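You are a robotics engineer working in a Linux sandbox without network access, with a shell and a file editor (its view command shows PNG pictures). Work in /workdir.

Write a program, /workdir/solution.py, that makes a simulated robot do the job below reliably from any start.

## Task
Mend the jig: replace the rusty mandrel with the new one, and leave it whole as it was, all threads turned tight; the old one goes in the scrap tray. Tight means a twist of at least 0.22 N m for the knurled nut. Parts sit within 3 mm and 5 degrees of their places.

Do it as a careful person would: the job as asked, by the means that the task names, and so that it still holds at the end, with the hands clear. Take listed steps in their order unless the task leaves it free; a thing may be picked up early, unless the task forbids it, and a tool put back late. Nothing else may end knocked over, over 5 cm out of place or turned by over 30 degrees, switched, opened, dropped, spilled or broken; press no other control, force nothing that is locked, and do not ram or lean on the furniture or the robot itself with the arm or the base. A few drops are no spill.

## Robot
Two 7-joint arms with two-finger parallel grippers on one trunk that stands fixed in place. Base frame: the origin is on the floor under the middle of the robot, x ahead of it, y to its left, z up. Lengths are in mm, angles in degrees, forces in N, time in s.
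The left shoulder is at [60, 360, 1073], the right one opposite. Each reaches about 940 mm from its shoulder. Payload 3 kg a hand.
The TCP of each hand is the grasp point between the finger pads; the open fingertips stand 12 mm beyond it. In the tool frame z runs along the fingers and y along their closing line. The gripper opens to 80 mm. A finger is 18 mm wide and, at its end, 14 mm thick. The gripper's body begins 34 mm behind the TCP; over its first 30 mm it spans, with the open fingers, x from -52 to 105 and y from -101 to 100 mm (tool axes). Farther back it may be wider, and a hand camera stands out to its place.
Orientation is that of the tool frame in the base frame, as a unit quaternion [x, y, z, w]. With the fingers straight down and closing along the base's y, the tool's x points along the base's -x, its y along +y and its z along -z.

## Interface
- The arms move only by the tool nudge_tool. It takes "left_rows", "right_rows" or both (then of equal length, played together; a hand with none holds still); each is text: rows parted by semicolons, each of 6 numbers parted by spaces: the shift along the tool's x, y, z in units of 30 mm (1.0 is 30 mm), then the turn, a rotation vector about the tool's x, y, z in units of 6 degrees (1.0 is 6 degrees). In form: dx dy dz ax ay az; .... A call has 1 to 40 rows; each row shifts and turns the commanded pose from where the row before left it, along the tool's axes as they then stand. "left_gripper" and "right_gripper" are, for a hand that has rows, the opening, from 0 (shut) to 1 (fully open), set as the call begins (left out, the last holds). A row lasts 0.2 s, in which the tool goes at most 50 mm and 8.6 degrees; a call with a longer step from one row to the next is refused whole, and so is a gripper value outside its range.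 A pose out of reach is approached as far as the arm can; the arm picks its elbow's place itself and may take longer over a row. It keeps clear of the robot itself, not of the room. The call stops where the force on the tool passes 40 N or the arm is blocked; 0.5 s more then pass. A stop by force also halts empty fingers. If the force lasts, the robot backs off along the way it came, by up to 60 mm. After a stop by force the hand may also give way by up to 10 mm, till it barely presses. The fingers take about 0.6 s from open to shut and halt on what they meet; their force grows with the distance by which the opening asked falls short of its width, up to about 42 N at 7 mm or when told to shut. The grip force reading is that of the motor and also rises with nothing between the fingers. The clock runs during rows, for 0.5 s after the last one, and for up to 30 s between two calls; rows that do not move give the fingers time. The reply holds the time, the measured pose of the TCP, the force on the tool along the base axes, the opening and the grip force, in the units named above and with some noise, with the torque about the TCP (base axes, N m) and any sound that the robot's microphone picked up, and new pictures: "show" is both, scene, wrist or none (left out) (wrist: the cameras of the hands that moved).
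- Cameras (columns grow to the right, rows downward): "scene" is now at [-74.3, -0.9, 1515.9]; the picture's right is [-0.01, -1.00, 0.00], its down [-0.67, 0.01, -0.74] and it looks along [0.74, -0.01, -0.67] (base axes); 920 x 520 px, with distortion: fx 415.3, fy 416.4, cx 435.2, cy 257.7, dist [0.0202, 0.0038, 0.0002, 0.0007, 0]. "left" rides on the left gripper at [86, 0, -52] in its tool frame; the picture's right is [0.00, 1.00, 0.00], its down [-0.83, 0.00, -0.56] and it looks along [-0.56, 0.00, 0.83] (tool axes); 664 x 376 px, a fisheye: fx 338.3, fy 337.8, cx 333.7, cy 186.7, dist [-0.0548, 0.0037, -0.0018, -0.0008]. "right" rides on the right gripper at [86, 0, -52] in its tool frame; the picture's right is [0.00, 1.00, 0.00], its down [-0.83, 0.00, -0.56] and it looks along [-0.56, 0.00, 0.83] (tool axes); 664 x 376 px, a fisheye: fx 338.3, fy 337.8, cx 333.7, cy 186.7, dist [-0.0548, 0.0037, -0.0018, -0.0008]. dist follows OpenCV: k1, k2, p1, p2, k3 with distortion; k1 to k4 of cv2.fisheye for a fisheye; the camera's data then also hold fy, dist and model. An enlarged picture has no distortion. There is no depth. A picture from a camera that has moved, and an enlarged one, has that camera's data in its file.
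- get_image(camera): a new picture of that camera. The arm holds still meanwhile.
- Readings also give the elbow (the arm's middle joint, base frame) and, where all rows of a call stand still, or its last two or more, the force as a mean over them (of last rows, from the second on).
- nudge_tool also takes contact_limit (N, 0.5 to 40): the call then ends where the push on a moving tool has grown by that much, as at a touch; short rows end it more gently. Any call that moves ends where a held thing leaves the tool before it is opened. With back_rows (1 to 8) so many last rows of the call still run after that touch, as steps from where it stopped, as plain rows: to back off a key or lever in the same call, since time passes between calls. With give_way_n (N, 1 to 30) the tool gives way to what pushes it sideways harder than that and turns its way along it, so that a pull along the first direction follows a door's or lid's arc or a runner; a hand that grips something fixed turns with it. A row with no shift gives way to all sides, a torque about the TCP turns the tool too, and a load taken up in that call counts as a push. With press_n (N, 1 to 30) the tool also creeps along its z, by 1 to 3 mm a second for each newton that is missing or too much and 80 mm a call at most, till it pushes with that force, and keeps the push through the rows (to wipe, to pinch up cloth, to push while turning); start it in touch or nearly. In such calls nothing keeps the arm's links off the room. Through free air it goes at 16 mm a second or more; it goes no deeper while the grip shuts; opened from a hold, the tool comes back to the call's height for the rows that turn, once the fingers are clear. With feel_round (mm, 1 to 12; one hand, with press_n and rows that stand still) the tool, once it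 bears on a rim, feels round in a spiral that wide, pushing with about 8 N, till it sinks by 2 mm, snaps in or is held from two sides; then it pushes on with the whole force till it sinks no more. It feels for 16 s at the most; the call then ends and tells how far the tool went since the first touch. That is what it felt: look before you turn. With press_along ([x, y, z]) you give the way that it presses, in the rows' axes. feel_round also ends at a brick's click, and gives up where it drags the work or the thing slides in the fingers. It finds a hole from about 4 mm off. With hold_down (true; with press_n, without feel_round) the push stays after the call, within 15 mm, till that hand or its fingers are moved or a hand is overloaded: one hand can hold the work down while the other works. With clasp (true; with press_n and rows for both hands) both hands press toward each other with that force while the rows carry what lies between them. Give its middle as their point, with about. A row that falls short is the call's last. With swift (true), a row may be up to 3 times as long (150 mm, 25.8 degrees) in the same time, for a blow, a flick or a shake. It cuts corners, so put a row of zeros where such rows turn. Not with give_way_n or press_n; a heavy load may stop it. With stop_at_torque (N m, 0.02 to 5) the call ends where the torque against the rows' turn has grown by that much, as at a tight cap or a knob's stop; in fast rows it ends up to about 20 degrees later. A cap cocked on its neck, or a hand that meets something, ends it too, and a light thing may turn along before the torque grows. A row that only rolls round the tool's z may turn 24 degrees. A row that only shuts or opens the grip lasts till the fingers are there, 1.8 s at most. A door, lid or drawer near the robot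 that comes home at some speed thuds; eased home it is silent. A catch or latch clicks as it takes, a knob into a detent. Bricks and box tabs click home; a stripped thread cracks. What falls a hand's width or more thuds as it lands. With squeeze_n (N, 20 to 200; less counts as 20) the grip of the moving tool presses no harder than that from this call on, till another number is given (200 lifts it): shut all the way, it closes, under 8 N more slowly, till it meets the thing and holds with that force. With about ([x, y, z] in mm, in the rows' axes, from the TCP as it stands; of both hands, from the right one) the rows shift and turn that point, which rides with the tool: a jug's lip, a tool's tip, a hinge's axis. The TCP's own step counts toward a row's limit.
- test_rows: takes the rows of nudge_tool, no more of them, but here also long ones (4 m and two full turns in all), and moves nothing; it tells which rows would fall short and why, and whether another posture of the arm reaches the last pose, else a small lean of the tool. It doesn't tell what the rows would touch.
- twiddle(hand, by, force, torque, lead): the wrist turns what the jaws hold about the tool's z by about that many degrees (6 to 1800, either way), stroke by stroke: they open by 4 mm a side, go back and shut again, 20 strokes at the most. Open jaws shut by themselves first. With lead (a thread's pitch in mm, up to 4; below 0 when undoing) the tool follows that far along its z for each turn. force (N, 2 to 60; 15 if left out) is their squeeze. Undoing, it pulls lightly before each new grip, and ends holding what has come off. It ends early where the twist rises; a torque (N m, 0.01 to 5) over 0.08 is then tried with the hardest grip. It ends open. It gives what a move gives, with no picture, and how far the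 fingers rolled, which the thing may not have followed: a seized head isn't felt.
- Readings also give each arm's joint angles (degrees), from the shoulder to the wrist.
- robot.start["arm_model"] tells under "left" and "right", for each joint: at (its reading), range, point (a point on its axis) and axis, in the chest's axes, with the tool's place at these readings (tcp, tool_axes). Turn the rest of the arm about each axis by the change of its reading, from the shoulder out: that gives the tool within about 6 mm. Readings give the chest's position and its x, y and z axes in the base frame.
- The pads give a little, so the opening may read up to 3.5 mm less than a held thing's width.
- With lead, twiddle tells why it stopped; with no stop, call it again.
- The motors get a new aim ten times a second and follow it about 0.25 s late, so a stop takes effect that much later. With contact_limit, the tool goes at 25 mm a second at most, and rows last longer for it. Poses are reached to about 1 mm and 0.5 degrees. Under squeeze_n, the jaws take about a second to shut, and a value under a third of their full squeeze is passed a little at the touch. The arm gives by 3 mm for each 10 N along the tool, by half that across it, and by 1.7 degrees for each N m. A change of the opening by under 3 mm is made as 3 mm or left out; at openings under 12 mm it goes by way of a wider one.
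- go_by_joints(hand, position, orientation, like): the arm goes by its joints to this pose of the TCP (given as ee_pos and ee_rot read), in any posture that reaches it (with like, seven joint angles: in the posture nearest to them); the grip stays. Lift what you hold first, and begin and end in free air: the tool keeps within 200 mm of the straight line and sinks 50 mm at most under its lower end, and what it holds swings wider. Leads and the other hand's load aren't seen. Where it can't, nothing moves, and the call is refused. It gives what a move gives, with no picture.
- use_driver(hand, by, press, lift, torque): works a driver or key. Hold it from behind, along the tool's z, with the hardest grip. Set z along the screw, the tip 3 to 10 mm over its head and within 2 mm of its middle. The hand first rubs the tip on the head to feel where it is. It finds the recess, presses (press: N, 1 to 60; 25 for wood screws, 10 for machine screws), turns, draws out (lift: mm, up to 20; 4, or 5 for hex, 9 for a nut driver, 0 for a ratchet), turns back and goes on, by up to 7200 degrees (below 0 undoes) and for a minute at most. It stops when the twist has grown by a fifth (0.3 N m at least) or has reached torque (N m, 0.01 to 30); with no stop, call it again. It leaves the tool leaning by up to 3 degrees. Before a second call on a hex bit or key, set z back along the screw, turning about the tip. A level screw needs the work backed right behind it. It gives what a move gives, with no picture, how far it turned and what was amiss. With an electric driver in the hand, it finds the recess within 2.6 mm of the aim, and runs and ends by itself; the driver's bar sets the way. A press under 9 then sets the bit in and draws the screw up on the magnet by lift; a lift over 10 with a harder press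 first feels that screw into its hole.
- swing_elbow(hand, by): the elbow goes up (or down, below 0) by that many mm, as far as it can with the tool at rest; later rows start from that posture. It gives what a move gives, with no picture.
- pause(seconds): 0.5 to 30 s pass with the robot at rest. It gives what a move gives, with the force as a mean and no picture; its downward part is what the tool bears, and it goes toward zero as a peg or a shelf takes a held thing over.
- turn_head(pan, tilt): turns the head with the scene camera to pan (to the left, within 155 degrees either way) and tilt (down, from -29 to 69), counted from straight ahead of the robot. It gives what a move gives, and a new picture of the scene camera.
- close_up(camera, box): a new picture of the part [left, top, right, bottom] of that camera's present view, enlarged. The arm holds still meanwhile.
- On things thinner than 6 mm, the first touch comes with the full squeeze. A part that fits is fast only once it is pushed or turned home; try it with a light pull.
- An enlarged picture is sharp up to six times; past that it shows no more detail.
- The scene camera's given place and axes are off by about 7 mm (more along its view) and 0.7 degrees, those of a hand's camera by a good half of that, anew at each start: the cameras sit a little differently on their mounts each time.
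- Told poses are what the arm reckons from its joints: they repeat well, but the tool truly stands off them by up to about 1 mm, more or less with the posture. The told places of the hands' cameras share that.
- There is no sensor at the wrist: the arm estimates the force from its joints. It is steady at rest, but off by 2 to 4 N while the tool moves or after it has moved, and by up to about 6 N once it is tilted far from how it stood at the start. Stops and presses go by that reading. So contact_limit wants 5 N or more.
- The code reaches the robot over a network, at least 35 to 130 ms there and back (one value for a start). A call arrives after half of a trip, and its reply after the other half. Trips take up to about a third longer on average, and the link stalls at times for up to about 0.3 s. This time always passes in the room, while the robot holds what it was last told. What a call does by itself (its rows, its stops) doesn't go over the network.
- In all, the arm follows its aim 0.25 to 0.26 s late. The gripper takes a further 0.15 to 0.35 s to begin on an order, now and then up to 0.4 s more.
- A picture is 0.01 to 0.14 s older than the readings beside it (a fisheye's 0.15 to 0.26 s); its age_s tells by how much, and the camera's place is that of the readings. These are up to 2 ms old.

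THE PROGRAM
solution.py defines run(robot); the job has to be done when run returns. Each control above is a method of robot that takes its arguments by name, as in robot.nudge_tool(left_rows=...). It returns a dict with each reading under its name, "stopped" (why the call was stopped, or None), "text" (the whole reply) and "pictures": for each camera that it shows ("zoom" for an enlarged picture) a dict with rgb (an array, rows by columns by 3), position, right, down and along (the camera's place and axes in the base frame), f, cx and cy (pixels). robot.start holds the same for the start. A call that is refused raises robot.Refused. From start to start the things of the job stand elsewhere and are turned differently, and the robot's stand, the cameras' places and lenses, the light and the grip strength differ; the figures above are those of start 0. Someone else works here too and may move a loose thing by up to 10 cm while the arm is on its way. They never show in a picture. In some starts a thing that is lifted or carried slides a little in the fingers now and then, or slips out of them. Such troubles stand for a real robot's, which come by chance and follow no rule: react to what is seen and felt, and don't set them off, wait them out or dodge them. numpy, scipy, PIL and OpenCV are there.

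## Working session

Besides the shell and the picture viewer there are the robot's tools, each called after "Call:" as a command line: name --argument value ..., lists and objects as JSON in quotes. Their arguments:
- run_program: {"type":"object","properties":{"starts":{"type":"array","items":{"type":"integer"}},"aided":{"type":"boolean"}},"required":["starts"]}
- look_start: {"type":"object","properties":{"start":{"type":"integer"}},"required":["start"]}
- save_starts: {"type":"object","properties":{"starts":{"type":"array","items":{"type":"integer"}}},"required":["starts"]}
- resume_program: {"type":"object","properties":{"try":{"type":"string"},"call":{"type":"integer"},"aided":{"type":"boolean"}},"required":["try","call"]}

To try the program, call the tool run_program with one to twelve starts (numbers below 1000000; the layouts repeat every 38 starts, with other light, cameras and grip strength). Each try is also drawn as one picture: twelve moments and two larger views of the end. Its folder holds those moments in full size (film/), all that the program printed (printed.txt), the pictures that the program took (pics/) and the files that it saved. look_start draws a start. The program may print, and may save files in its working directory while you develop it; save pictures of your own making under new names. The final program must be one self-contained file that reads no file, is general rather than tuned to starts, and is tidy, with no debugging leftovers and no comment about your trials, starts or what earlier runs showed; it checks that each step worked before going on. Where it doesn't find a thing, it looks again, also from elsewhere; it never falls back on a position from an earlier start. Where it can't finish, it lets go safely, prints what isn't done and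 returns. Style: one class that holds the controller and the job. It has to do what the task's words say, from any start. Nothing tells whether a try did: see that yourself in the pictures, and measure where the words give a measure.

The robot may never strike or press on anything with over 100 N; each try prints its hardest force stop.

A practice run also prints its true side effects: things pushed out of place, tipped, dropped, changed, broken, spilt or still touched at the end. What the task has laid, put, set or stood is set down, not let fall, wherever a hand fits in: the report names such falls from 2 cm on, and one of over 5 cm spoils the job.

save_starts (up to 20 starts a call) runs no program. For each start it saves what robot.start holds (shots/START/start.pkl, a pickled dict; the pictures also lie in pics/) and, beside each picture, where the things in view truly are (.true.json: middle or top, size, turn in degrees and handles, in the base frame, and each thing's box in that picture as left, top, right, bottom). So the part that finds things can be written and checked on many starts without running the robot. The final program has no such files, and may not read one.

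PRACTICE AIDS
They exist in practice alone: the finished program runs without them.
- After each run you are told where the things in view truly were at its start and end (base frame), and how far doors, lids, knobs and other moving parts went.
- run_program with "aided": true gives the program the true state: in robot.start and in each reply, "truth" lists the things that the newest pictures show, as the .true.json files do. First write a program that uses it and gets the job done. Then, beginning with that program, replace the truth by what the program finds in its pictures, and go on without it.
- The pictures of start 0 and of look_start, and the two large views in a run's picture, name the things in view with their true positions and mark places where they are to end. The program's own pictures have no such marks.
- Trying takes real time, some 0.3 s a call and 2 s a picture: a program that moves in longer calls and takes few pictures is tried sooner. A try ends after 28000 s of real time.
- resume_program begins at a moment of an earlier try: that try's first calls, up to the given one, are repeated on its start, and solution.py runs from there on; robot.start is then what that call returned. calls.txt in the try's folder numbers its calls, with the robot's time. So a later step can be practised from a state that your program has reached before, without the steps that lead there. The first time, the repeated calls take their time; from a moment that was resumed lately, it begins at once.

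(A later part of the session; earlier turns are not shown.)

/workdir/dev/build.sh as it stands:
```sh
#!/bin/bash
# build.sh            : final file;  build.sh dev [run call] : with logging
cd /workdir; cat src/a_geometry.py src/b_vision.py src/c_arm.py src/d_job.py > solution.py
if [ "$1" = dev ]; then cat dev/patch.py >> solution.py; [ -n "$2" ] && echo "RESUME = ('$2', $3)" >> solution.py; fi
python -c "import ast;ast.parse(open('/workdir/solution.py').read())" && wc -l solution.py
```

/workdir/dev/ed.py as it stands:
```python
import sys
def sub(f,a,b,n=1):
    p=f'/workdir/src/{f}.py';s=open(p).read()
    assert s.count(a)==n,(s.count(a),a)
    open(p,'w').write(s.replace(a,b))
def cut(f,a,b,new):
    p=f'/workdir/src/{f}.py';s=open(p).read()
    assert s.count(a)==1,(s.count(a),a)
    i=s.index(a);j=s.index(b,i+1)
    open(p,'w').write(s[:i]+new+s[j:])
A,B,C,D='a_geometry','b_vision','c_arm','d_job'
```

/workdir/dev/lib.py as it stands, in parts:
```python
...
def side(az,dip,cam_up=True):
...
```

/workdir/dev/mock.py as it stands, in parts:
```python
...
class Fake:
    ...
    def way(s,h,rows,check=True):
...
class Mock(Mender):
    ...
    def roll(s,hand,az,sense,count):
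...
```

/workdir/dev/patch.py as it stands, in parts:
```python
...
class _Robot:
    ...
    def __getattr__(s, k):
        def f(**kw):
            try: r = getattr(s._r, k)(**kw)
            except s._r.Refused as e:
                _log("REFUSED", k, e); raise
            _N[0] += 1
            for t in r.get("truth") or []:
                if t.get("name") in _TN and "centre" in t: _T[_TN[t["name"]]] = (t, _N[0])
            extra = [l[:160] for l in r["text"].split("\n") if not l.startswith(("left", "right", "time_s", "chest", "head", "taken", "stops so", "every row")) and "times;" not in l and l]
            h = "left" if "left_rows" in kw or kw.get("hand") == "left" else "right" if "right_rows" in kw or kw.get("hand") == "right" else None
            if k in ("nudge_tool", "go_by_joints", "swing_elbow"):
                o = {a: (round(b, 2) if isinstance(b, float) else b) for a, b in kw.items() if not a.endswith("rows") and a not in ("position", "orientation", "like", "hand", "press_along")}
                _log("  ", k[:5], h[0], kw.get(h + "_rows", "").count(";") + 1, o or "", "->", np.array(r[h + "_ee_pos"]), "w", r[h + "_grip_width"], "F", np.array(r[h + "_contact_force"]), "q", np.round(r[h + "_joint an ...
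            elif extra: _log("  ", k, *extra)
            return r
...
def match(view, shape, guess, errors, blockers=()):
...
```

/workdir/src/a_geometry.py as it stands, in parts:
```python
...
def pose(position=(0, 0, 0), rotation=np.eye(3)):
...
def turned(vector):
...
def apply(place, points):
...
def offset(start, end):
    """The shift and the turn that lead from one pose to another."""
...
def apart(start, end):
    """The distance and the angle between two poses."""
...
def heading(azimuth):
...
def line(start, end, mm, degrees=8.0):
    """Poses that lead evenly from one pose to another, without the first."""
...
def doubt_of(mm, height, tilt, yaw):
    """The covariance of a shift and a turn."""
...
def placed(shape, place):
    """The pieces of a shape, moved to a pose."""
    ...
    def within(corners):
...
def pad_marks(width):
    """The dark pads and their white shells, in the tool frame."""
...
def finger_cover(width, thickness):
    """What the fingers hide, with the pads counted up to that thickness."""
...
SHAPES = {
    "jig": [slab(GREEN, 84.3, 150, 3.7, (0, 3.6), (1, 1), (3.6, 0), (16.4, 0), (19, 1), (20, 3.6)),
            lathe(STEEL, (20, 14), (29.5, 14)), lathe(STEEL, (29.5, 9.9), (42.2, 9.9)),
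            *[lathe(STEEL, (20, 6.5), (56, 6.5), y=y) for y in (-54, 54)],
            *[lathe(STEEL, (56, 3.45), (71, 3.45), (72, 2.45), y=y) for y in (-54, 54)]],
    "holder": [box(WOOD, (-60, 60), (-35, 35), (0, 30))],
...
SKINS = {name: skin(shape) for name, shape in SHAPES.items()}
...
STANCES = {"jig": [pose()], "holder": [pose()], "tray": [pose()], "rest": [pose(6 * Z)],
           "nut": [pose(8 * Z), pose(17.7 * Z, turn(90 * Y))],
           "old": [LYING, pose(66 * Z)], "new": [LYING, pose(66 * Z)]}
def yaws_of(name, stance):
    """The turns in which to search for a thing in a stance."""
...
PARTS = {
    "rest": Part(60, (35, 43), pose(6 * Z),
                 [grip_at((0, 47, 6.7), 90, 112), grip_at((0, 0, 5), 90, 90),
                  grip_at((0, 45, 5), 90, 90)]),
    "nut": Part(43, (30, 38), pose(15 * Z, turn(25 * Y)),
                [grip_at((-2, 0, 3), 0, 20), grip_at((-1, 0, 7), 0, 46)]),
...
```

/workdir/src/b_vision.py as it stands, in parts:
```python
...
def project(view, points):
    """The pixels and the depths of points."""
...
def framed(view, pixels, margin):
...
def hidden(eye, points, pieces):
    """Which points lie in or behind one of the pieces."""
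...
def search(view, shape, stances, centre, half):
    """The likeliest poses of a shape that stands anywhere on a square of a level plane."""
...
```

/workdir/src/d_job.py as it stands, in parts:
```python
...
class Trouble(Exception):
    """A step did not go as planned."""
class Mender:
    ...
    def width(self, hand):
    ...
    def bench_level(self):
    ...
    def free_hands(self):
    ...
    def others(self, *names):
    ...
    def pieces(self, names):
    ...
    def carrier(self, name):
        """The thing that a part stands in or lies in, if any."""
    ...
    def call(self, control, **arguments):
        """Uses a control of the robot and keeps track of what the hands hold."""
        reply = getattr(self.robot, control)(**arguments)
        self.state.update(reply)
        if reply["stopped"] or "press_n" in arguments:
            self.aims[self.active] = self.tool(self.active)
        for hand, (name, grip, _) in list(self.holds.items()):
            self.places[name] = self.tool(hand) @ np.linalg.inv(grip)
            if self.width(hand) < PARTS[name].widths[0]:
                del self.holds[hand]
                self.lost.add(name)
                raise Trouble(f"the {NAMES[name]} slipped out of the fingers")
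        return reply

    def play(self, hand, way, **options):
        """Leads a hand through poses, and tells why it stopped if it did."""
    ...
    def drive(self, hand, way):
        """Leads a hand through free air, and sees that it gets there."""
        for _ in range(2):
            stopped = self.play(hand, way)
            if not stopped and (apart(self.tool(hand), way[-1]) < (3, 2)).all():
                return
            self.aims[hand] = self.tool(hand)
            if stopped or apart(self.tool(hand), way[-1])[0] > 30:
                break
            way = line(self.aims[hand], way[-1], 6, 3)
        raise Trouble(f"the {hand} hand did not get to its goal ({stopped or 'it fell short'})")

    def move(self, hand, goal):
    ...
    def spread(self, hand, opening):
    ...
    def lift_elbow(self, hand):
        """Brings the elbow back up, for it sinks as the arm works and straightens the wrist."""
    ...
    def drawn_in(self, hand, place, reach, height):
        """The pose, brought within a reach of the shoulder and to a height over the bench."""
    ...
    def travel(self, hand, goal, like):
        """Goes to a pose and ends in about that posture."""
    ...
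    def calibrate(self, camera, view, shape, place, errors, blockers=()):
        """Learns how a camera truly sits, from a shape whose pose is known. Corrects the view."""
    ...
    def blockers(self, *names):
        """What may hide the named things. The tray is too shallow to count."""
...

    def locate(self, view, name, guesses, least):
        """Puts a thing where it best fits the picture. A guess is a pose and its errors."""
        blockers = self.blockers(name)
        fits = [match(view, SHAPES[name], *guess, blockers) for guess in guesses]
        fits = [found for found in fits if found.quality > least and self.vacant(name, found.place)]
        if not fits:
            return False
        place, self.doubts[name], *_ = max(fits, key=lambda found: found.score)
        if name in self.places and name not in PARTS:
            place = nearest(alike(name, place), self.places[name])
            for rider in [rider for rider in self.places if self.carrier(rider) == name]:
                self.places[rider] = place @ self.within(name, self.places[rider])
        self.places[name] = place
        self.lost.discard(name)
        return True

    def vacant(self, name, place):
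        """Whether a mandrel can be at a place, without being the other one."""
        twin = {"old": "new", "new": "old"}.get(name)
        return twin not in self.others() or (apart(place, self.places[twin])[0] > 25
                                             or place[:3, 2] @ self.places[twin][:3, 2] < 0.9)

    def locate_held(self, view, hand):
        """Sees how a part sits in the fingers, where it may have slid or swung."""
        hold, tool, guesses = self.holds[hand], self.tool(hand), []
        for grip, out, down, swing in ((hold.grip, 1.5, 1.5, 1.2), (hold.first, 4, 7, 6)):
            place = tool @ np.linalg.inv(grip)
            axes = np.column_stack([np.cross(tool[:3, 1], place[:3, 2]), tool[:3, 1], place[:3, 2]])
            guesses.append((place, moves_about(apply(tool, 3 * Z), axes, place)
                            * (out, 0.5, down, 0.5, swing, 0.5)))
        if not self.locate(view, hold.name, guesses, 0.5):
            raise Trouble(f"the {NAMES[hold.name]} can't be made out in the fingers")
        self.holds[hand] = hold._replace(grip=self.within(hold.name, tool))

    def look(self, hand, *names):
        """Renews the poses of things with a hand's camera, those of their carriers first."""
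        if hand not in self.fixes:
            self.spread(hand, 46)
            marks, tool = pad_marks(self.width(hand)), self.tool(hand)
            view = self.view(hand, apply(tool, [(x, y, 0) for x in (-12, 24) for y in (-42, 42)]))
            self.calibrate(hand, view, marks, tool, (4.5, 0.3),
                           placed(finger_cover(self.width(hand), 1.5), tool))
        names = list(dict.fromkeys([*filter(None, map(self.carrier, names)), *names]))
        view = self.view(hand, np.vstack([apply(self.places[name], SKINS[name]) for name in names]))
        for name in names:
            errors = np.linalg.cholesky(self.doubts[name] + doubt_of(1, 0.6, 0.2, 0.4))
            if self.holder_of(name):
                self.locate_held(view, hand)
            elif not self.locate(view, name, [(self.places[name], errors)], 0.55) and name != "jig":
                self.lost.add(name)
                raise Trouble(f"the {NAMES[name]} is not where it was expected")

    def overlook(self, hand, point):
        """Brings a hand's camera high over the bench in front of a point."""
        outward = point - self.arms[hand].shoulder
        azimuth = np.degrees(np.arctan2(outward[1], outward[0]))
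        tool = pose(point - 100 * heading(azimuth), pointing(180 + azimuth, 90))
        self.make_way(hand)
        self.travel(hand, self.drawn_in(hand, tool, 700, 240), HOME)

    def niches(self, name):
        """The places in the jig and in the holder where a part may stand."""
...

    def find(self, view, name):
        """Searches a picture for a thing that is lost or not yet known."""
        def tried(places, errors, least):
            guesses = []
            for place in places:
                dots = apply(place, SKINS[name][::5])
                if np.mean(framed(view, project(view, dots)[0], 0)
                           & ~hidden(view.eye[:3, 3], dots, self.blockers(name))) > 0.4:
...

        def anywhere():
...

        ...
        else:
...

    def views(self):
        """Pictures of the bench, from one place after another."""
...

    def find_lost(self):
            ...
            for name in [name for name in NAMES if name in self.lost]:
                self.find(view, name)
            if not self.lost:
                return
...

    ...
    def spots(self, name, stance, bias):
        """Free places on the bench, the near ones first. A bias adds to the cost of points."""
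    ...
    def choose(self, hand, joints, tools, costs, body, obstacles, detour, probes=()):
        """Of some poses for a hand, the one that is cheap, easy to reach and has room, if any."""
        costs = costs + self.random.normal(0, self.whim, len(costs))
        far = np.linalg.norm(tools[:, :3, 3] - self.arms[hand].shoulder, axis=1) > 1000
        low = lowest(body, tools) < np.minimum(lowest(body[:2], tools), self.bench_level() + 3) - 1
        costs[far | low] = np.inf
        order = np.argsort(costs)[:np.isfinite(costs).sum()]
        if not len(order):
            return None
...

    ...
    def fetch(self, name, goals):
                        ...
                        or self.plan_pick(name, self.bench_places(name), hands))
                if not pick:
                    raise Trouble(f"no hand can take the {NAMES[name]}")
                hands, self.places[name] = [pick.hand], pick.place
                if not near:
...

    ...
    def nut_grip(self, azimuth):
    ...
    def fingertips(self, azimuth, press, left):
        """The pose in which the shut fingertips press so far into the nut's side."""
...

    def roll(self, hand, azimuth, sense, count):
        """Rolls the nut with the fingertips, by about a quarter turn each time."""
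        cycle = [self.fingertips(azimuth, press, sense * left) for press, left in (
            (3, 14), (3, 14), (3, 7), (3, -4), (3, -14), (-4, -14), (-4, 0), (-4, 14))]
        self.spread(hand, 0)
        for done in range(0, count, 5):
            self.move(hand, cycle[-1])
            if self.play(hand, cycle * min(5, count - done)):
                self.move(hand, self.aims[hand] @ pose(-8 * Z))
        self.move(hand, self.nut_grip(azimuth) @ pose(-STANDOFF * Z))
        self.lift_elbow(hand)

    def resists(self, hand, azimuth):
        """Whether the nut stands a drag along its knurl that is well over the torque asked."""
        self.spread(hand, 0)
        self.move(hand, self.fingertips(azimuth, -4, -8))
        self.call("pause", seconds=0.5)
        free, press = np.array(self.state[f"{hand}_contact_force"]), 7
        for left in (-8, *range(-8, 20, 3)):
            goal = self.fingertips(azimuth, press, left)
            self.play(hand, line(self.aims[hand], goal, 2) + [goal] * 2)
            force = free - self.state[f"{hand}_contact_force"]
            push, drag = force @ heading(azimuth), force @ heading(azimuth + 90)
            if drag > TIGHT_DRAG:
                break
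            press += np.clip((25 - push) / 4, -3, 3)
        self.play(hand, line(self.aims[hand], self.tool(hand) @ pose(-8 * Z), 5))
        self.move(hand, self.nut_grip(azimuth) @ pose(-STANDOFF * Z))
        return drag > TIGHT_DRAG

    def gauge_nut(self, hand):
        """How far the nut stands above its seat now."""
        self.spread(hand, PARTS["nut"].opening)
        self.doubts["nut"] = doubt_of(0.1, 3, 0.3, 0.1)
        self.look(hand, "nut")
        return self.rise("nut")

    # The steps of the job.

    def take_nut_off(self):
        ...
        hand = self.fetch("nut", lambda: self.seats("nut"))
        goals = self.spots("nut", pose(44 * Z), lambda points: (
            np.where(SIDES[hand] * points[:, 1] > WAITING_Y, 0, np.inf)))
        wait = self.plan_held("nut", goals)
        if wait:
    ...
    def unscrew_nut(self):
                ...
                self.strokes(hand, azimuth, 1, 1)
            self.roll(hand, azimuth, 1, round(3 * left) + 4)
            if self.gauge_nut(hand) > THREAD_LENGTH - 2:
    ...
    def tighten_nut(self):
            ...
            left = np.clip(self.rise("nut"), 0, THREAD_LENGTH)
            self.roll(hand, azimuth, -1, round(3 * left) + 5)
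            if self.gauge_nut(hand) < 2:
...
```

```bash
cd /workdir; python - <<'EOF'
exec(open('/workdir/dev/ed.py').read())
sub(D,'''        if reply["stopped"] or "press_n" in arguments:''','''        if reply["stopped"] or "press_n" in arguments or "out of reach" in reply["text"]:''')
sub(D,'''            self.aims[hand] = self.tool(hand)
            if stopped or apart(self.tool(hand), way[-1])[0] > 30:''','''            self.aims[hand] = self.tool(hand)
            if stopped or apart(self.tool(hand), way[-1])[0] > 30:''')
# crossing cost
sub(D,'''        """Of some poses for a hand, the one that is cheap, easy to reach and has room, if any."""
        costs = costs + self.random.normal(0, self.whim, len(costs))
''','''        """Of some poses for a hand, the one that is cheap, easy to reach and has room, if any.

        It costs extra to bring the wrist over to the other arm's side.
        """
        across = np.maximum(0, -SIDES[hand] * (tools @ pose(-250 * Z))[:, 1, 3])
        costs = costs + 0.15 * across + self.random.normal(0, self.whim, len(costs))
''')
sub(D,'''        goals = self.spots("nut", pose(44 * Z), lambda points: (
            np.where(SIDES[hand] * points[:, 1] > WAITING_Y, 0, np.inf)))
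''','''        goals = self.spots("nut", pose(44 * Z), lambda points: (
            np.interp(SIDES[hand] * points[:, 1], (WAITING_Y, WAITING_Y + 80), (15, 0), np.inf)))
''')
cut(D,"    def roll(self","    def gauge_nut",'''    def roll(self, hand, azimuth, sense, count):
        """Feels for the nut with the fingertips and rolls it, by about 65 degrees each time."""
        self.spread(hand, 0)
        self.move(hand, self.fingertips(azimuth, -6, 0))
        self.play(hand, [self.fingertips(azimuth, press, 0) for press in (-2, 1, 4, 6, 6)])
        touch = offset(self.fingertips(azimuth, 0, 0), self.tool(hand))[0] @ heading(azimuth)
        self.move(hand, self.fingertips(azimuth, touch - 4, 0))
        cycle = [self.fingertips(azimuth, touch + press, sense * left) for press, left in (
            (-4, 14), (3.5, 14), (3.5, 14), (3.5, 7), (3.5, -4), (3.5, -14), (-4, -14), (-4, 0))]
        if self.play(hand, cycle * count):
            self.play(hand, [self.aims[hand] @ pose(-8 * Z)])
        self.move(hand, self.nut_grip(azimuth) @ pose(-STANDOFF * Z))
        self.lift_elbow(hand)

    def resists(self, hand, azimuth):
        """Whether the nut stands a drag along its knurl that is well over the torque asked.

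        The drag is taken up with the trailing fingertip, where a loose nut rolls most freely.
        """
        self.spread(hand, 0)
        self.move(hand, self.fingertips(azimuth, -5, 5))
        self.call("pause", seconds=0.5)
        free, press = np.array(self.state[f"{hand}_contact_force"]), 8
        for left in np.r_[5, 5:31:2.5]:
            goal = self.fingertips(azimuth, press, left)
            self.play(hand, line(self.aims[hand], goal, 2) + [goal] * 2)
            force = free - self.state[f"{hand}_contact_force"]
            push, drag = force @ heading(azimuth), force @ heading(azimuth + 90)
            if drag > TIGHT_DRAG or self.within("jig", self.tool(hand))[0, 3] > 0:
                break
            if offset(goal, self.tool(hand))[0] @ heading(azimuth + 90) + left > 13:
                break
            press += np.clip((25 - push) / 4, -3, 3)
        self.play(hand, line(self.aims[hand], self.tool(hand) @ pose(-8 * Z), 5))
        self.move(hand, self.nut_grip(azimuth) @ pose(-STANDOFF * Z))
        return drag > TIGHT_DRAG

'''.replace('''            if drag > TIGHT_DRAG or self.within("jig", self.tool(hand))[0, 3] > 0:
                break
            if offset(goal, self.tool(hand))[0] @ heading(azimuth + 90) + left > 13:
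                break
''','''            slid = left + offset(goal, self.tool(hand))[0] @ heading(azimuth + 90)
            if drag > TIGHT_DRAG or slid > 14:
                break
'''))
sub(D,"round(3 * left) + 4)","round(3.5 * left) + 3)")
sub(D,"round(3 * left) + 5)","round(3.5 * left) + 4)")
# lost things
cut(D,'''    def look(self, hand, *names):''','''        names = list(dict''','''    def check_camera(self, hand):
        """Calibrates a hand's camera by the finger pads, before it is first used."""
        if hand not in self.fixes:
            self.spread(hand, 46)
            marks, tool = pad_marks(self.width(hand)), self.tool(hand)
            view = self.view(hand, apply(tool, [(x, y, 0) for x in (-12, 24) for y in (-42, 42)]))
            self.calibrate(hand, view, marks, tool, (4.5, 0.3),
                           placed(finger_cover(self.width(hand), 1.5), tool))

    def look(self, hand, *names):
        """Renews the poses of things with a hand's camera, those of their carriers first."""
        self.check_camera(hand)
''')
sub(D,'''        self.travel(hand, self.drawn_in(hand, tool, 700, 240), HOME)
''','''        self.travel(hand, self.drawn_in(hand, tool, 700, 240), HOME)
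        self.check_camera(hand)
''')
cut(D,'''    def vacant(self''','''    def locate_held''','''    def vacant(self, name, place):
        """Whether a part can be at a place: not sunk in the bench or a block, nor in its twin."""
        twin = {"old": "new", "new": "old"}.get(name)
        if twin in self.others() and (apart(place, self.places[twin])[0] < 25
                                      and place[:3, 2] @ self.places[twin][:3, 2] > 0.9):
            return False
        if name not in PARTS or name not in self.lost:
            return True
        points = apply(place, SKINS[name])
        sunk = [np.mean(hidden(place[:3, 3] + 900 * Z, points + 4 * Z, self.pieces([block])[:1]))
                for block in ("jig", "holder") if block in self.others()]
        return max(sunk) < 0.05 or name == "new" and place[2, 2] > 0.9

''')
cut(D,'''    def find(self, view, name):''','''    def views(self)''','''    def find(self, view, name, reach):
        """Searches a picture for a lost thing: in its niches, lying on the bench, or leaning."""
        def tried(places, errors, least):
            guesses = []
            for place in places:
                dots = apply(place, SKINS[name][::5])
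                if np.mean(framed(view, project(view, dots)[0], 0)
                           & ~hidden(view.eye[:3, 3], dots, self.blockers(name))) > 0.3:
                    guesses.append((place, np.sqrt(errors)))
            return self.locate(view, name, guesses, least)

        if not (name in PARTS and tried(self.niches(name), doubt_of(1.5, 2, 1.5, 3), 0.55)):
            centre = self.places.get(name, self.places["jig"])[:3, 3] * (1, 1, 0)
            stances = [turned(yaw * Z) @ stance for stance in STANCES[name]
                       for yaw in yaws_of(name, stance)]
            places = search(view, SHAPES[name], stances, centre + self.bench_level() * Z, reach)
            if name not in PARTS:
                tried(places, doubt_of(5, 0.7, 0.3, 3), 0.68)
            elif not tried(places, doubt_of(7, 2, 1, 6), 0.78):
                tried(places, doubt_of(9, 9, 9, 6), 0.65)
        if name not in self.lost:
            sway = apart(self.places[name], view.eye)[0] / 300
            self.doubts[name] += doubt_of(sway, 0.3, 0.1, sway / 3)

    def confirm(self, name):
        """Searches again from near for a part that was made out from afar."""
        middle = self.places[name][:3, 3]
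        hand = max(self.free_hands(), key=lambda hand: SIDES[hand] * middle[1])
        self.overlook(hand, middle)
        self.lost.add(name)
        self.find(self.view(hand, middle + 100 * np.array([X, Y, -X, -Y])), name, 60)

''')
sub(D,'''                self.find(view, name)
''','''                self.find(view, name, 260 if name in self.places else 480)
                if name in PARTS and name not in self.lost and self.carrier(name) in (None, "tray"):
                    self.confirm(name)
''')
sub(D,'''                if not pick:
                    raise Trouble(f"no hand''','''                if not pick:
                    self.lost.add(name)
                    raise Trouble(f"no hand''')
s=open('/workdir/dev/patch.py').read().replace('''not l.startswith(("left", "right", "time_s"''','''("out of reach" in l or 0) or not l.startswith(("left", "right", "time_s"''');open('/workdir/dev/patch.py','w').write(s)
EOF
cat dev/mock.py | head -70
```

```text
"""Kinematic stand-in for the robot, to test planning without pictures."""
import sys,pickle,time,io,contextlib,os
sys.path.insert(0,'/workdir/dev')
exec(''.join(open(f'/workdir/src/{n}.py').read() for n in('a_geometry','b_vision','c_arm','d_job')))
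with contextlib.redirect_stdout(io.StringIO()): from lay import L
np.set_printoptions(precision=0,suppress=True,linewidth=170)
class Fake:
    class Refused(Exception): pass
    def __init__(s,n):
        s.start=pickle.load(open(f'/workdir/shots/{n}/start.pkl','rb'));s.st={k:v for k,v in s.start.items()};s.st['text']='';s.st['stopped']=None
        s.arms={h:arm_of(s.start,h) for h in SIDES};s.m=None;s.sw=0;s.minslack=99;s.verbose=False
    def T(s,h): return pose(s.st[h+'_ee_pos'],Rotation.from_quat(s.st[h+'_ee_rot']).as_matrix())
    def way(s,h,rows,check=True):
        T=s.T(h);q=np.array(s.st[h+'_joint angles'],float)[None];out=[]
        for r in rows.split(';'):
            v=np.array(r.split(),float)
            if check: assert np.linalg.norm(v[:3])*30<=50 and np.linalg.norm(v[3:])*6<=8.6,v
            T=T@pose(v[:3]*30,turn(v[3:]*6));q,sl=inverse(s.arms[h],T,q,1 if check else 3);out.append((T,q[0],sl[0]))
        assert len(out)<=40
        return out
    def put(s,h,T,q):
        s.st[h+'_ee_pos']=T[:3,3];s.st[h+'_ee_rot']=Rotation.from_matrix(T[:3,:3]).as_quat();s.st[h+'_joint angles']=q
    def nudge_tool(s,**k):
        h='left' if 'left_rows' in k else 'right';w=s.way(h,k[h+'_rows']);s.st['time_s']+=.2*len(w)+.6
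        for T,q,sl in w:
            if sl<-99: break
            s.put(h,T,q);s.minslack=min(s.minslack,sl)
        if h+'_gripper' in k:
            g=k[h+'_gripper']*80
            if g==0:
                p=s.T(h)[:3,3];n=min(PARTS,key=lambda n:np.linalg.norm(apply(s.m.places[n],SKINS[n])-p,axis=1).mean() if 0 else min(np.linalg.norm(apply(s.m.places[n],gr[:3,3])-p) for gr in PARTS[n].grips));g=np.mean(PARTS[n].widths)
            s.st[h+'_grip_width']=g
        if 'feel_round' in k: s.put(h,shifted(s.T(h),-18*Z),s.st[h+'_joint angles'])
        return s.st
    def test_rows(s,**k):
        h='left' if 'left_rows' in k else 'right'
        return {'text':'every row is in reach' if min(x[2] for x in s.way(h,k[h+'_rows'],False))>=-99 else 'short'}
    def go_by_joints(s,hand,position,orientation,like):
        T=pose(position,Rotation.from_quat(orientation).as_matrix());q,sl=inverse(s.arms[hand],T,np.array([like],float),30)
        if sl[0]<-99: raise s.Refused('no posture')
        s.put(hand,T,q[0]);s.sw+=1;s.st['time_s']+=4
        if hand in s.m.holds: s.m.note('SWITCH-HELD')
        return s.st
    def swing_elbow(s,hand,by):
        q=np.array(s.st[hand+'_joint angles'],float)[None];s.put(hand,s.T(hand),inverse(s.arms[hand],s.T(hand),q,30)[0][0]);return s.st
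    def pause(s,seconds): s.st['time_s']+=seconds;return s.st
def dirs(T): z=T[:3,2];return 'az%d dip%d up%d'%(np.degrees(np.arctan2(z[1],z[0])),np.degrees(np.arcsin(-z[2])),100*T[2,0])
class Mock(Mender):
    def note(s,*a): s.notes.append(' '.join(map(str,a)))
    def setup(s,n):
        s.notes=[];s.n=n;s.robot.m=s;s.looks=0;s.hook=None
    def survey(s):
        T=L[s.n];J=pose(np.r_[(T.get('knurled nut') or T['paper rest'])['centre'][:2],720]);s.park(*SIDES)
        s.places={'jig':J,**{k:J@pose(SEATS[k]*Z) for k in('rest','nut','old')}}
        t=T['new mandrel'];s.places['new']=pose(t['centre']);d=heading(t['yaw']+90);d*=np.sign(d[0])
        s.places['holder']=pose(np.array(t['centre'])-78*Z+30*d,turn((t['yaw']+90)*Z))
        t=T.get('scrap tray') or dict(centre=J[:3,3]+(20,260,15),yaw=-90);s.places['tray']=pose(np.array(t['centre'])-15*Z,turn((t['yaw']+90)*Z))
        s.doubts={k:doubt_of(1,1,1,1) for k in s.places};s.first_view=True;s.overlook('left',J[:3,3])
    def map_bench(s):
        J=s.places['jig'][:3,3];t=np.arange(0,1080,CELL);grid=J*(1,0,1)+(-540,540,0)+t[None,:,None]*X-t[:,None,None]*Y
        free=(grid[...,0]>J[0]-188)&(grid[...,0]<J[0]+165)&(grid[...,1]<480)&(grid[...,1]>-530)
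        w=[(J[0]+165,J[1]+y,720+z) for y in range(-70,300,8) for z in range(10,260,20)]+[(x,485,720+z) for x in range(560,900,8) for z in range(10,260,20)]
        s.bench=Bench(grid,np.uint8(free),np.array(w,float))
    def look(s,hand,*names): s.looks+=1;s.call('pause',seconds=.7)
    def roll(s,hand,az,sense,count):
        super().roll(hand,az,sense,1);s.places['nut']=shifted(s.places['nut'],((6 if sense>0 else 0)-s.rise('nut'))*Z);s.robot.st['time_s']+=count*1.7
    def resists(s,h,a): super().resists(h,a);return True
    def check(s): s.park(*SIDES);s.checked=True
    def face_nut(s): r=super().face_nut();s.note('nut',r[0][0],r[1]);return r
    def grasp(s,h,n,T): super().grasp(h,n,T);s.note(n,h[0],dirs(T))
```

```bash
cd /workdir; python - <<'EOF'
exec(open('/workdir/dev/ed.py').read())
cut(D,'''    def vacant(self''','''    def locate_held''','''    def vacant(self, name, place):
        """Whether a mandrel can be at a place, without being the other one."""
        twin = {"old": "new", "new": "old"}.get(name)
        return twin not in self.others() or (apart(place, self.places[twin])[0] > 25
                                             or place[:3, 2] @ self.places[twin][:3, 2] < 0.9)

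''')
cut(D,'''    def locate(self''','''        if name in self.places and name not in PARTS''','''    def locate(self, view, name, guesses, least):
        """Puts a thing where it best fits the picture, and tells whether it fits anywhere.

        A guess is a pose and its errors. The likelier guesses come first.
        """
        blockers = self.blockers(name)
        fits = [match(view, SHAPES[name], *guess, blockers) for guess in guesses]
        fits = [found._replace(score=found.score * 0.98 ** k) for k, found in enumerate(fits)
                if found.quality > least and self.vacant(name, found.place)]
        if not fits:
            return False
        place, self.doubts[name], *_ = max(fits, key=lambda found: found.score)
''')
cut(D,'''    def find(self, view, name, reach):''','''    def confirm(self''','''    def find(self, view, name, reach):
        """Searches a picture for a lost thing: in its niches, lying on the bench, or leaning."""
        def in_sight(place):
            dots = apply(place, SKINS[name][::5])
            return np.mean(framed(view, project(view, dots)[0], 0)
                           & ~hidden(view.eye[:3, 3], dots, self.blockers(name))) > 0.3

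        def tried(places, doubts, least):
            places = list(filter(in_sight, places))
            guesses = [(place, np.sqrt(doubt)) for doubt in doubts for place in places]
            return self.locate(view, name, guesses, least)

        def anywhere():
            centre = self.places.get(name, self.places["jig"])[:3, 3] * (1, 1, 0)
            stances = [turned(yaw * Z) @ stance for stance in STANCES[name]
                       for yaw in yaws_of(name, stance)]
            return search(view, SHAPES[name], stances, centre + self.bench_level() * Z, reach)

        if name in PARTS:
            found = (tried(self.niches(name), [doubt_of(1.5, 2, 1.5, 3)], 0.55)
                     or tried(anywhere(), [doubt_of(7, 2, 1, 6), doubt_of(9, 9, 9, 6)], 0.66))
        else:
            found = tried(anywhere(), [doubt_of(5, 0.7, 0.3, 3)], 0.68)
        if found:
            sway = apart(self.places[name], view.eye)[0] / 300
            self.doubts[name] += doubt_of(sway, 0.3, 0.1, sway / 3)
        return found

''')
sub(D,'''                self.find(view, name, 260 if name in self.places else 480)
                if name in PARTS and name not in self.lost and self.carrier(name) in (None, "tray"):
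                    self.confirm(name)
''','''                found = self.find(view, name, 260 if name in self.places else 480)
                if found and name in PARTS and self.carrier(name) in (None, "tray"):
                    self.confirm(name)
''')
s=open('/workdir/dev/patch.py').read()
import re
a=s.index('            extra = [');b=s.index('\n',a)
s=s[:a]+'''            extra = [l[:160] for l in r["text"].split("\\n") if "out of reach" in l or not l.startswith(("left", "right", "time_s", "chest", "head", "taken", "stops so", "every row")) and "times;" not in l and l]'''+s[b:]
open('/workdir/dev/patch.py','w').write(s)
EOF
sed -i 's/    def look(s,hand,\*names): /    def check_camera(s,h): pass\n    def look(s,hand,*names): /' dev/mock.py; (OMP_NUM_THREADS=1 python dev/mock.py 0 2 9 & OMP_NUM_THREADS=1 python dev/mock.py 16 22 23; wait) 2>&1 | cut -c1-420; dev/build.sh dev
```

```text
16 364s cpu 10s sw 4 slack -9 looks 27: rest l az-90 dip68 up-37 -> [  4 186] az-90 dip68 up-37 | nut l -8 nut l az-8 dip20 up93 old r az0 dip5 up99 -> [ -77 -135] az125 dip81 up-15 | new r az-30 dip5 up99 -> [0 0]  | -> [0 0]  | nut l -8 rest l az-90 dip68 up-37 -> [0 0] az-90 dip68 up-37 | 
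0 385s cpu 11s sw 3 slack 7 looks 31: rest l az-90 dip68 up-37 -> [-92 298] az-119 dip67 up-37 | nut l -8 nut l az-8 dip20 up93 old r az0 dip5 up99 -> [-156   74] az90 dip81 up-15 | new r az-55 dip16 up96 -> [0 0]  | -> [0 0]  | nut l -6 old l az-90 dip89 up0 -> [ 10 203] az-145 dip89 up0 | rest l az-120 dip68 up-37 -> [0 0] az-90 dip68 up-37 | 
22 395s cpu 11s sw 2 slack 15 looks 31: rest r az89 dip68 up-37 -> [  36 -196] az90 dip68 up-37 | nut l -10 nut l az-10 dip20 up93 old r az-10 dip5 up99 -> [-156   92] az90 dip81 up-15 | new r az-24 dip5 up99 -> [0 0]  | -> [0 0]  | nut l -8 old l az-90 dip89 up0 -> [-27 289] az-166 dip89 up0 | rest r az89 dip68 up-37 -> [0 0] az90 dip68 up-37 | 
2 419s cpu 12s sw 5 slack -4 looks 31: rest r az89 dip68 up-37 -> [  84 -182] az90 dip68 up-37 | nut l -8 nut l az-8 dip20 up93 old r az0 dip5 up99 -> [-156   74] az90 dip81 up-15 | new r az-10 dip5 up99 -> [0 0]  | -> [0 0]  | nut l -8 old l az-90 dip89 up0 -> [ 32 280] az-178 dip89 up0 | rest r az89 dip68 up-37 -> [0 0] az90 dip68 up-37 | 
23 391s cpu 11s sw 7 slack -1 looks 27: rest r az89 dip68 up-37 -> [  84 -180] az90 dip68 up-37 | nut l -12 nut l az-12 dip20 up93 old r az-10 dip5 up99 -> [-30 153] az-4 dip81 up-15 | new r az35 dip5 up99 -> [0 0]  | -> [0 0]  | nut l -12 rest r az89 dip68 up-37 -> [0 0] az89 dip68 up-37 | 
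9 385s cpu 9s sw 3 slack 6 looks 31: rest l az-90 dip68 up-37 -> [ 20 140] az0 dip67 up-37 | nut l -8 nut l az-8 dip20 up93 old r az-10 dip5 up99 -> [-156   92] az90 dip81 up-15 | new r az-14 dip16 up96 -> [0 0]  | -> [0 0]  | nut l -8 old l az-90 dip89 up0 -> [ 31 279] az15 dip89 up0 | rest l az0 dip68 up-37 -> [0 0] az-89 dip67 up-37 | 
1675 solution.py
```

Call:
run_program --starts '[0,2,3,9,16,22,23,24]' --aided true

```text
start 0: the program ran to its end; ended at 561 s after 283 calls; force stops 2, the hardest at 43 N; side effects: none; picture: runs/031_start0/film.png
truly, at the start (base frame, mm): new mandrel middle [802.0, -197.0, 798.0], turned -68.0 degrees; paper rest middle [785.0, -30.0, 782.0], turned -90.0 degrees; knurled nut middle [785.0, -30.0, 764.0], turned -90.0 degrees; rusty mandrel middle [785.0, -30.0, 810.0], turned -90.0 degrees; scrap tray top [795.0, 173.0, 724.0], turned -55.0 degrees; scrap tray middle [795.0, 173.0, 735.0], turned -55.0 degrees; mandrel holder middle [830.0, -185.0, 735.0], turned -68.0 degrees
truly, at the end (base frame, mm): new mandrel middle [785.0, -30.0, 810.0], turned -17.0 degrees; paper rest middle [785.0, -31.0, 782.0], turned -90.0 degrees; knurled nut middle [785.0, -30.0, 764.0], turned 86.0 degrees; rusty mandrel middle [797.0, 174.0, 730.0], turned 124.0 degrees; scrap tray top [795.0, 173.0, 724.0], turned -55.0 degrees; top plate middle [680.0, 580.0, 732.0], turned -90.0 degrees; catch tray middle [795.0, 535.0, 731.0], turned -90.0 degrees; scrap tray middle [795.0, 173.0, 735.0], turned -55.0 degrees; mandrel holder middle [829.0, -186.0, 735.0], turned -68.0 degrees; thumb nut middle [655.0, 687.0, 728.0], turned -90.0 degrees; hand wheel middle [787.0, 660.0, 747.0], turned 112.0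 degrees; thumb nut middle [713.0, 687.0, 728.0], turned -90.0 degrees
The jig is mended, and the rusty mandrel lies in the scrap tray.

start 2: the program ran to its end; ended at 561 s after 290 calls; force stops 2, the hardest at 40 N; side effects: none; picture: runs/031_start2/film.png
truly, at the start (base frame, mm): new mandrel middle [655.0, -162.0, 798.0], turned -95.0 degrees; paper rest middle [735.0, -30.0, 782.0], turned -90.0 degrees; knurled nut middle [735.0, -30.0, 764.0], turned -90.0 degrees; rusty mandrel middle [735.0, -30.0, 810.0], turned -90.0 degrees; scrap tray top [767.0, 250.0, 724.0], turned -88.0 degrees; mandrel holder middle [685.0, -165.0, 735.0], turned -95.0 degrees; scrap tray middle [767.0, 250.0, 735.0], turned -88.0 degrees
truly, at the end (base frame, mm): new mandrel middle [735.0, -30.0, 810.0], turned -90.0 degrees; paper rest middle [735.0, -31.0, 782.0], turned -90.0 degrees; knurled nut middle [735.0, -30.0, 764.0], turned -81.0 degrees; rusty mandrel middle [771.0, 250.0, 730.0], turned 92.0 degrees; scrap tray top [767.0, 250.0, 724.0], turned -88.0 degrees; scrap tray middle [767.0, 250.0, 735.0], turned -88.0 degrees; catch tray middle [745.0, 535.0, 731.0], turned -90.0 degrees; top plate middle [630.0, 580.0, 732.0], turned -90.0 degrees; mandrel holder middle [685.0, -165.0, 735.0], turned -95.0 degrees; hand wheel middle [737.0, 660.0, 747.0], turned 112.0 degrees; thumb nut middle [605.0, 687.0, 728.0], turned -90.0 degrees; thumb nut middle [663.0, 687.0, 728.0], turned -90.0 degrees; steel roller middle [800.0, 652.0, 743.0], turned 5.0 degrees; roller rest middle [795.0, 660.0, 732.0], turned -90.0 degrees
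The jig is mended, and the rusty mandrel lies in the scrap tray.

start 3: the program ran to its end; ended at 544 s after 264 calls; force stops 0; side effects: none; picture: runs/031_start3/film.png
truly, at the start (base frame, mm): new mandrel middle [693.0, -205.0, 798.0], turned -99.0 degrees; paper rest middle [735.0, -30.0, 782.0], turned -90.0 degrees; knurled nut middle [735.0, -30.0, 764.0], turned -90.0 degrees; rusty mandrel middle [735.0, -30.0, 810.0], turned -90.0 degrees; scrap tray top [723.0, 214.0, 724.0], turned -86.0 degrees; mandrel holder middle [723.0, -210.0, 735.0], turned -99.0 degrees; scrap tray middle [723.0, 214.0, 735.0], turned -86.0 degrees
truly, at the end (base frame, mm): new mandrel middle [735.0, -30.0, 810.0], turned -88.0 degrees; paper rest middle [735.0, -31.0, 782.0], turned -90.0 degrees; knurled nut middle [735.0, -30.0, 764.0], turned -59.0 degrees; rusty mandrel middle [724.0, 213.0, 730.0], turned 95.0 degrees; scrap tray top [723.0, 214.0, 724.0], turned -86.0 degrees; mandrel holder middle [723.0, -210.0, 735.0], turned -99.0 degrees; scrap tray middle [723.0, 214.0, 735.0], turned -86.0 degrees; catch tray middle [745.0, 535.0, 731.0], turned -90.0 degrees; top plate middle [630.0, 580.0, 732.0], turned -90.0 degrees; hand wheel middle [737.0, 660.0, 747.0], turned 112.0 degrees; thumb nut middle [605.0, 687.0, 728.0], turned -90.0 degrees; thumb nut middle [663.0, 687.0, 728.0], turned -90.0 degrees; steel roller middle [800.0, 652.0, 743.0], turned 5.0 degrees; roller rest middle [795.0, 660.0, 732.0], turned -90.0 degrees
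The jig is mended, and the rusty mandrel lies in the scrap tray.

start 9: the program ran to its end; ended at 69 s after 31 calls; force stops 0; side effects: rol rest is still touched; picture: runs/031_start9/film.png
truly, at the start (base frame, mm): new mandrel middle [794.0, -221.0, 798.0], turned -85.0 degrees; paper rest middle [785.0, -80.0, 782.0], turned -90.0 degrees; knurled nut middle [785.0, -80.0, 764.0], turned -90.0 degrees; rusty mandrel middle [785.0, -80.0, 810.0], turned -90.0 degrees; scrap tray top [816.0, 199.0, 724.0], turned -74.0 degrees; mandrel holder middle [824.0, -218.0, 735.0], turned -85.0 degrees; scrap tray middle [816.0, 199.0, 735.0], turned -74.0 degrees
truly, at the end (base frame, mm): new mandrel middle [794.0, -221.0, 798.0], turned -85.0 degrees; paper rest middle [760.0, 60.0, 777.0], turned 0.0 degrees; knurled nut middle [785.0, -80.0, 764.0], turned -90.0 degrees; rusty mandrel middle [785.0, -80.0, 810.0], turned -90.0 degrees; scrap tray top [816.0, 199.0, 724.0], turned -74.0 degrees; scrap tray middle [816.0, 199.0, 735.0], turned -74.0 degrees; mandrel holder middle [824.0, -218.0, 735.0], turned -85.0 degrees; leaflet middle [1043.0, -2.0, 853.0], turned -92.0 degrees; catch tray middle [795.0, 485.0, 731.0], turned -90.0 degrees
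61 s: there is no place to lay the paper rest
66 s: there is no place to lay the paper rest
dev stop

start 16: the program ran to its end; ended at 466 s after 235 calls; force stops 0; side effects: none; picture: runs/031_start16/film.png
truly, at the start (base frame, mm): new mandrel middle [808.0, -273.0, 798.0], turned -73.0 degrees; paper rest middle [735.0, -30.0, 782.0], turned -90.0 degrees; knurled nut middle [735.0, -30.0, 764.0], turned -90.0 degrees; rusty mandrel middle [735.0, -30.0, 810.0], turned -90.0 degrees; scrap tray top [658.0, -165.0, 724.0], turned -144.0 degrees; scrap tray middle [658.0, -165.0, 735.0], turned -144.0 degrees
truly, at the end (base frame, mm): new mandrel middle [735.0, -31.0, 810.0], turned -48.0 degrees; paper rest middle [735.0, -30.0, 782.0], turned -90.0 degrees; knurled nut middle [735.0, -30.0, 764.0], turned 60.0 degrees; rusty mandrel middle [657.0, -171.0, 730.0], turned -144.0 degrees; scrap tray top [658.0, -168.0, 724.0], turned -144.0 degrees; catch tray middle [745.0, 535.0, 731.0], turned -90.0 degrees; top plate middle [630.0, 580.0, 732.0], turned -90.0 degrees; scrap tray middle [658.0, -168.0, 735.0], turned -144.0 degrees; mandrel holder middle [837.0, -265.0, 735.0], turned -73.0 degrees; hand wheel middle [737.0, 660.0, 747.0], turned 112.0 degrees; thumb nut middle [605.0, 687.0, 728.0], turned -90.0 degrees; thumb nut middle [663.0, 687.0, 728.0], turned -90.0 degrees; steel roller middle [800.0, 652.0, 743.0], turned 5.0 degrees; roller rest middle [795.0, 660.0, 732.0], turned -90.0 degrees
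The jig is mended, and the rusty mandrel lies in the scrap tray.

start 22: the program ran to its end; ended at 585 s after 308 calls; force stops 4, the hardest at 40 N; side effects: none; picture: runs/031_start22/film.png
truly, at the start (base frame, mm): new mandrel middle [661.0, -192.0, 798.0], turned -122.0 degrees; paper rest middle [785.0, -80.0, 782.0], turned -90.0 degrees; knurled nut middle [785.0, -80.0, 764.0], turned -90.0 degrees; rusty mandrel middle [785.0, -80.0, 810.0], turned -90.0 degrees; scrap tray top [758.0, 209.0, 724.0], turned -77.0 degrees; scrap tray middle [758.0, 209.0, 735.0], turned -77.0 degrees; mandrel holder middle [687.0, -208.0, 735.0], turned -122.0 degrees; top plate middle [680.0, 530.0, 732.0], turned -90.0 degrees; catch tray middle [795.0, 485.0, 731.0], turned -90.0 degrees
truly, at the end (base frame, mm): new mandrel middle [785.0, -80.0, 810.0], turned -117.0 degrees; paper rest middle [785.0, -81.0, 782.0], turned -90.0 degrees; knurled nut middle [785.0, -80.0, 764.0], turned -158.0 degrees; rusty mandrel middle [759.0, 209.0, 730.0], turned 103.0 degrees; scrap tray top [758.0, 209.0, 724.0], turned -77.0 degrees; top plate middle [680.0, 530.0, 732.0], turned -90.0 degrees; mandrel holder middle [687.0, -208.0, 735.0], turned -122.0 degrees; catch tray middle [795.0, 485.0, 731.0], turned -90.0 degrees; scrap tray middle [758.0, 209.0, 735.0], turned -77.0 degrees; thumb nut middle [655.0, 637.0, 728.0], turned -90.0 degrees; hand wheel middle [787.0, 610.0, 747.0], turned 112.0 degrees; thumb nut middle [713.0, 637.0, 728.0], turned -90.0 degrees; steel roller middle [850.0, 602.0, 743.0], turned 5.0 degrees; thumb nut middle [655.0, 695.0, 728.0], turned -90.0 degrees; thumb nut middle [713.0, 695.0, 728.0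], turned -90.0 degrees; roller rest middle [845.0, 610.0, 732.0], turned -90.0 degrees
The jig is mended, and the rusty mandrel lies in the scrap tray.

start 23: the program ran to its end; ended at 475 s after 240 calls; force stops 0; side effects: none; picture: runs/031_start23/film.png
truly, at the start (base frame, mm): new mandrel middle [613.0, -274.0, 798.0], turned -58.0 degrees; paper rest middle [735.0, -80.0, 782.0], turned -90.0 degrees; knurled nut middle [735.0, -80.0, 764.0], turned -90.0 degrees; rusty mandrel middle [735.0, -80.0, 810.0], turned -90.0 degrees; scrap tray top [705.0, 73.0, 724.0], turned -94.0 degrees; mandrel holder middle [639.0, -258.0, 735.0], turned -58.0 degrees; scrap tray middle [705.0, 73.0, 735.0], turned -94.0 degrees
truly, at the end (base frame, mm): new mandrel middle [735.0, -80.0, 810.0], turned -48.0 degrees; paper rest middle [735.0, -81.0, 782.0], turned -90.0 degrees; knurled nut middle [735.0, -80.0, 764.0], turned 61.0 degrees; rusty mandrel middle [706.0, 74.0, 730.0], turned 84.0 degrees; scrap tray top [705.0, 75.0, 724.0], turned -94.0 degrees; mandrel holder middle [638.0, -258.0, 735.0], turned -58.0 degrees; top plate middle [630.0, 530.0, 732.0], turned -90.0 degrees; catch tray middle [745.0, 485.0, 731.0], turned -90.0 degrees; hand wheel middle [737.0, 610.0, 747.0], turned 112.0 degrees; thumb nut middle [605.0, 637.0, 728.0], turned -90.0 degrees; thumb nut middle [663.0, 637.0, 728.0], turned -90.0 degrees; steel roller middle [800.0, 602.0, 743.0], turned 5.0 degrees; roller rest middle [795.0, 610.0, 732.0], turned -90.0 degrees; thumb nut middle [605.0, 695.0, 728.0], turned -90.0 degrees; brass roller middle [857.0, 610.0, 745.0], turned 0.0 degrees; thumb nut middle [663.0, 695.0, 728.0], turned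 -90.0 degrees
The jig is mended, and the rusty mandrel lies in the scrap tray.

start 24: the program ran to its end; ended at 499 s after 258 calls; force stops 0; side effects: none; picture: runs/031_start24/film.png
truly, at the start (base frame, mm): new mandrel middle [741.0, -249.0, 798.0], turned -122.0 degrees; paper rest middle [735.0, -30.0, 782.0], turned -90.0 degrees; knurled nut middle [735.0, -30.0, 764.0], turned -90.0 degrees; rusty mandrel middle [735.0, -30.0, 810.0], turned -90.0 degrees; scrap tray top [833.0, 249.0, 724.0], turned -119.0 degrees; mandrel holder middle [767.0, -265.0, 735.0], turned -122.0 degrees
truly, at the end (base frame, mm): new mandrel middle [735.0, -30.0, 810.0], turned -92.0 degrees; paper rest middle [735.0, -30.0, 782.0], turned -90.0 degrees; knurled nut middle [735.0, -30.0, 764.0], turned 33.0 degrees; rusty mandrel middle [832.0, 252.0, 730.0], turned -119.0 degrees; scrap tray top [834.0, 251.0, 724.0], turned -120.0 degrees; mandrel holder middle [767.0, -265.0, 735.0], turned -122.0 degrees; catch tray middle [745.0, 535.0, 731.0], turned -90.0 degrees; top plate middle [630.0, 580.0, 732.0], turned -90.0 degrees; scrap tray middle [834.0, 251.0, 735.0], turned -120.0 degrees; hand wheel middle [737.0, 660.0, 747.0], turned 112.0 degrees; thumb nut middle [605.0, 687.0, 728.0], turned -90.0 degrees; thumb nut middle [663.0, 687.0, 728.0], turned -90.0 degrees; steel roller middle [800.0, 652.0, 743.0], turned 5.0 degrees; roller rest middle [795.0, 660.0, 732.0], turned -90.0 degrees
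The jig is mended, and the rusty mandrel lies in the scrap tray.
```

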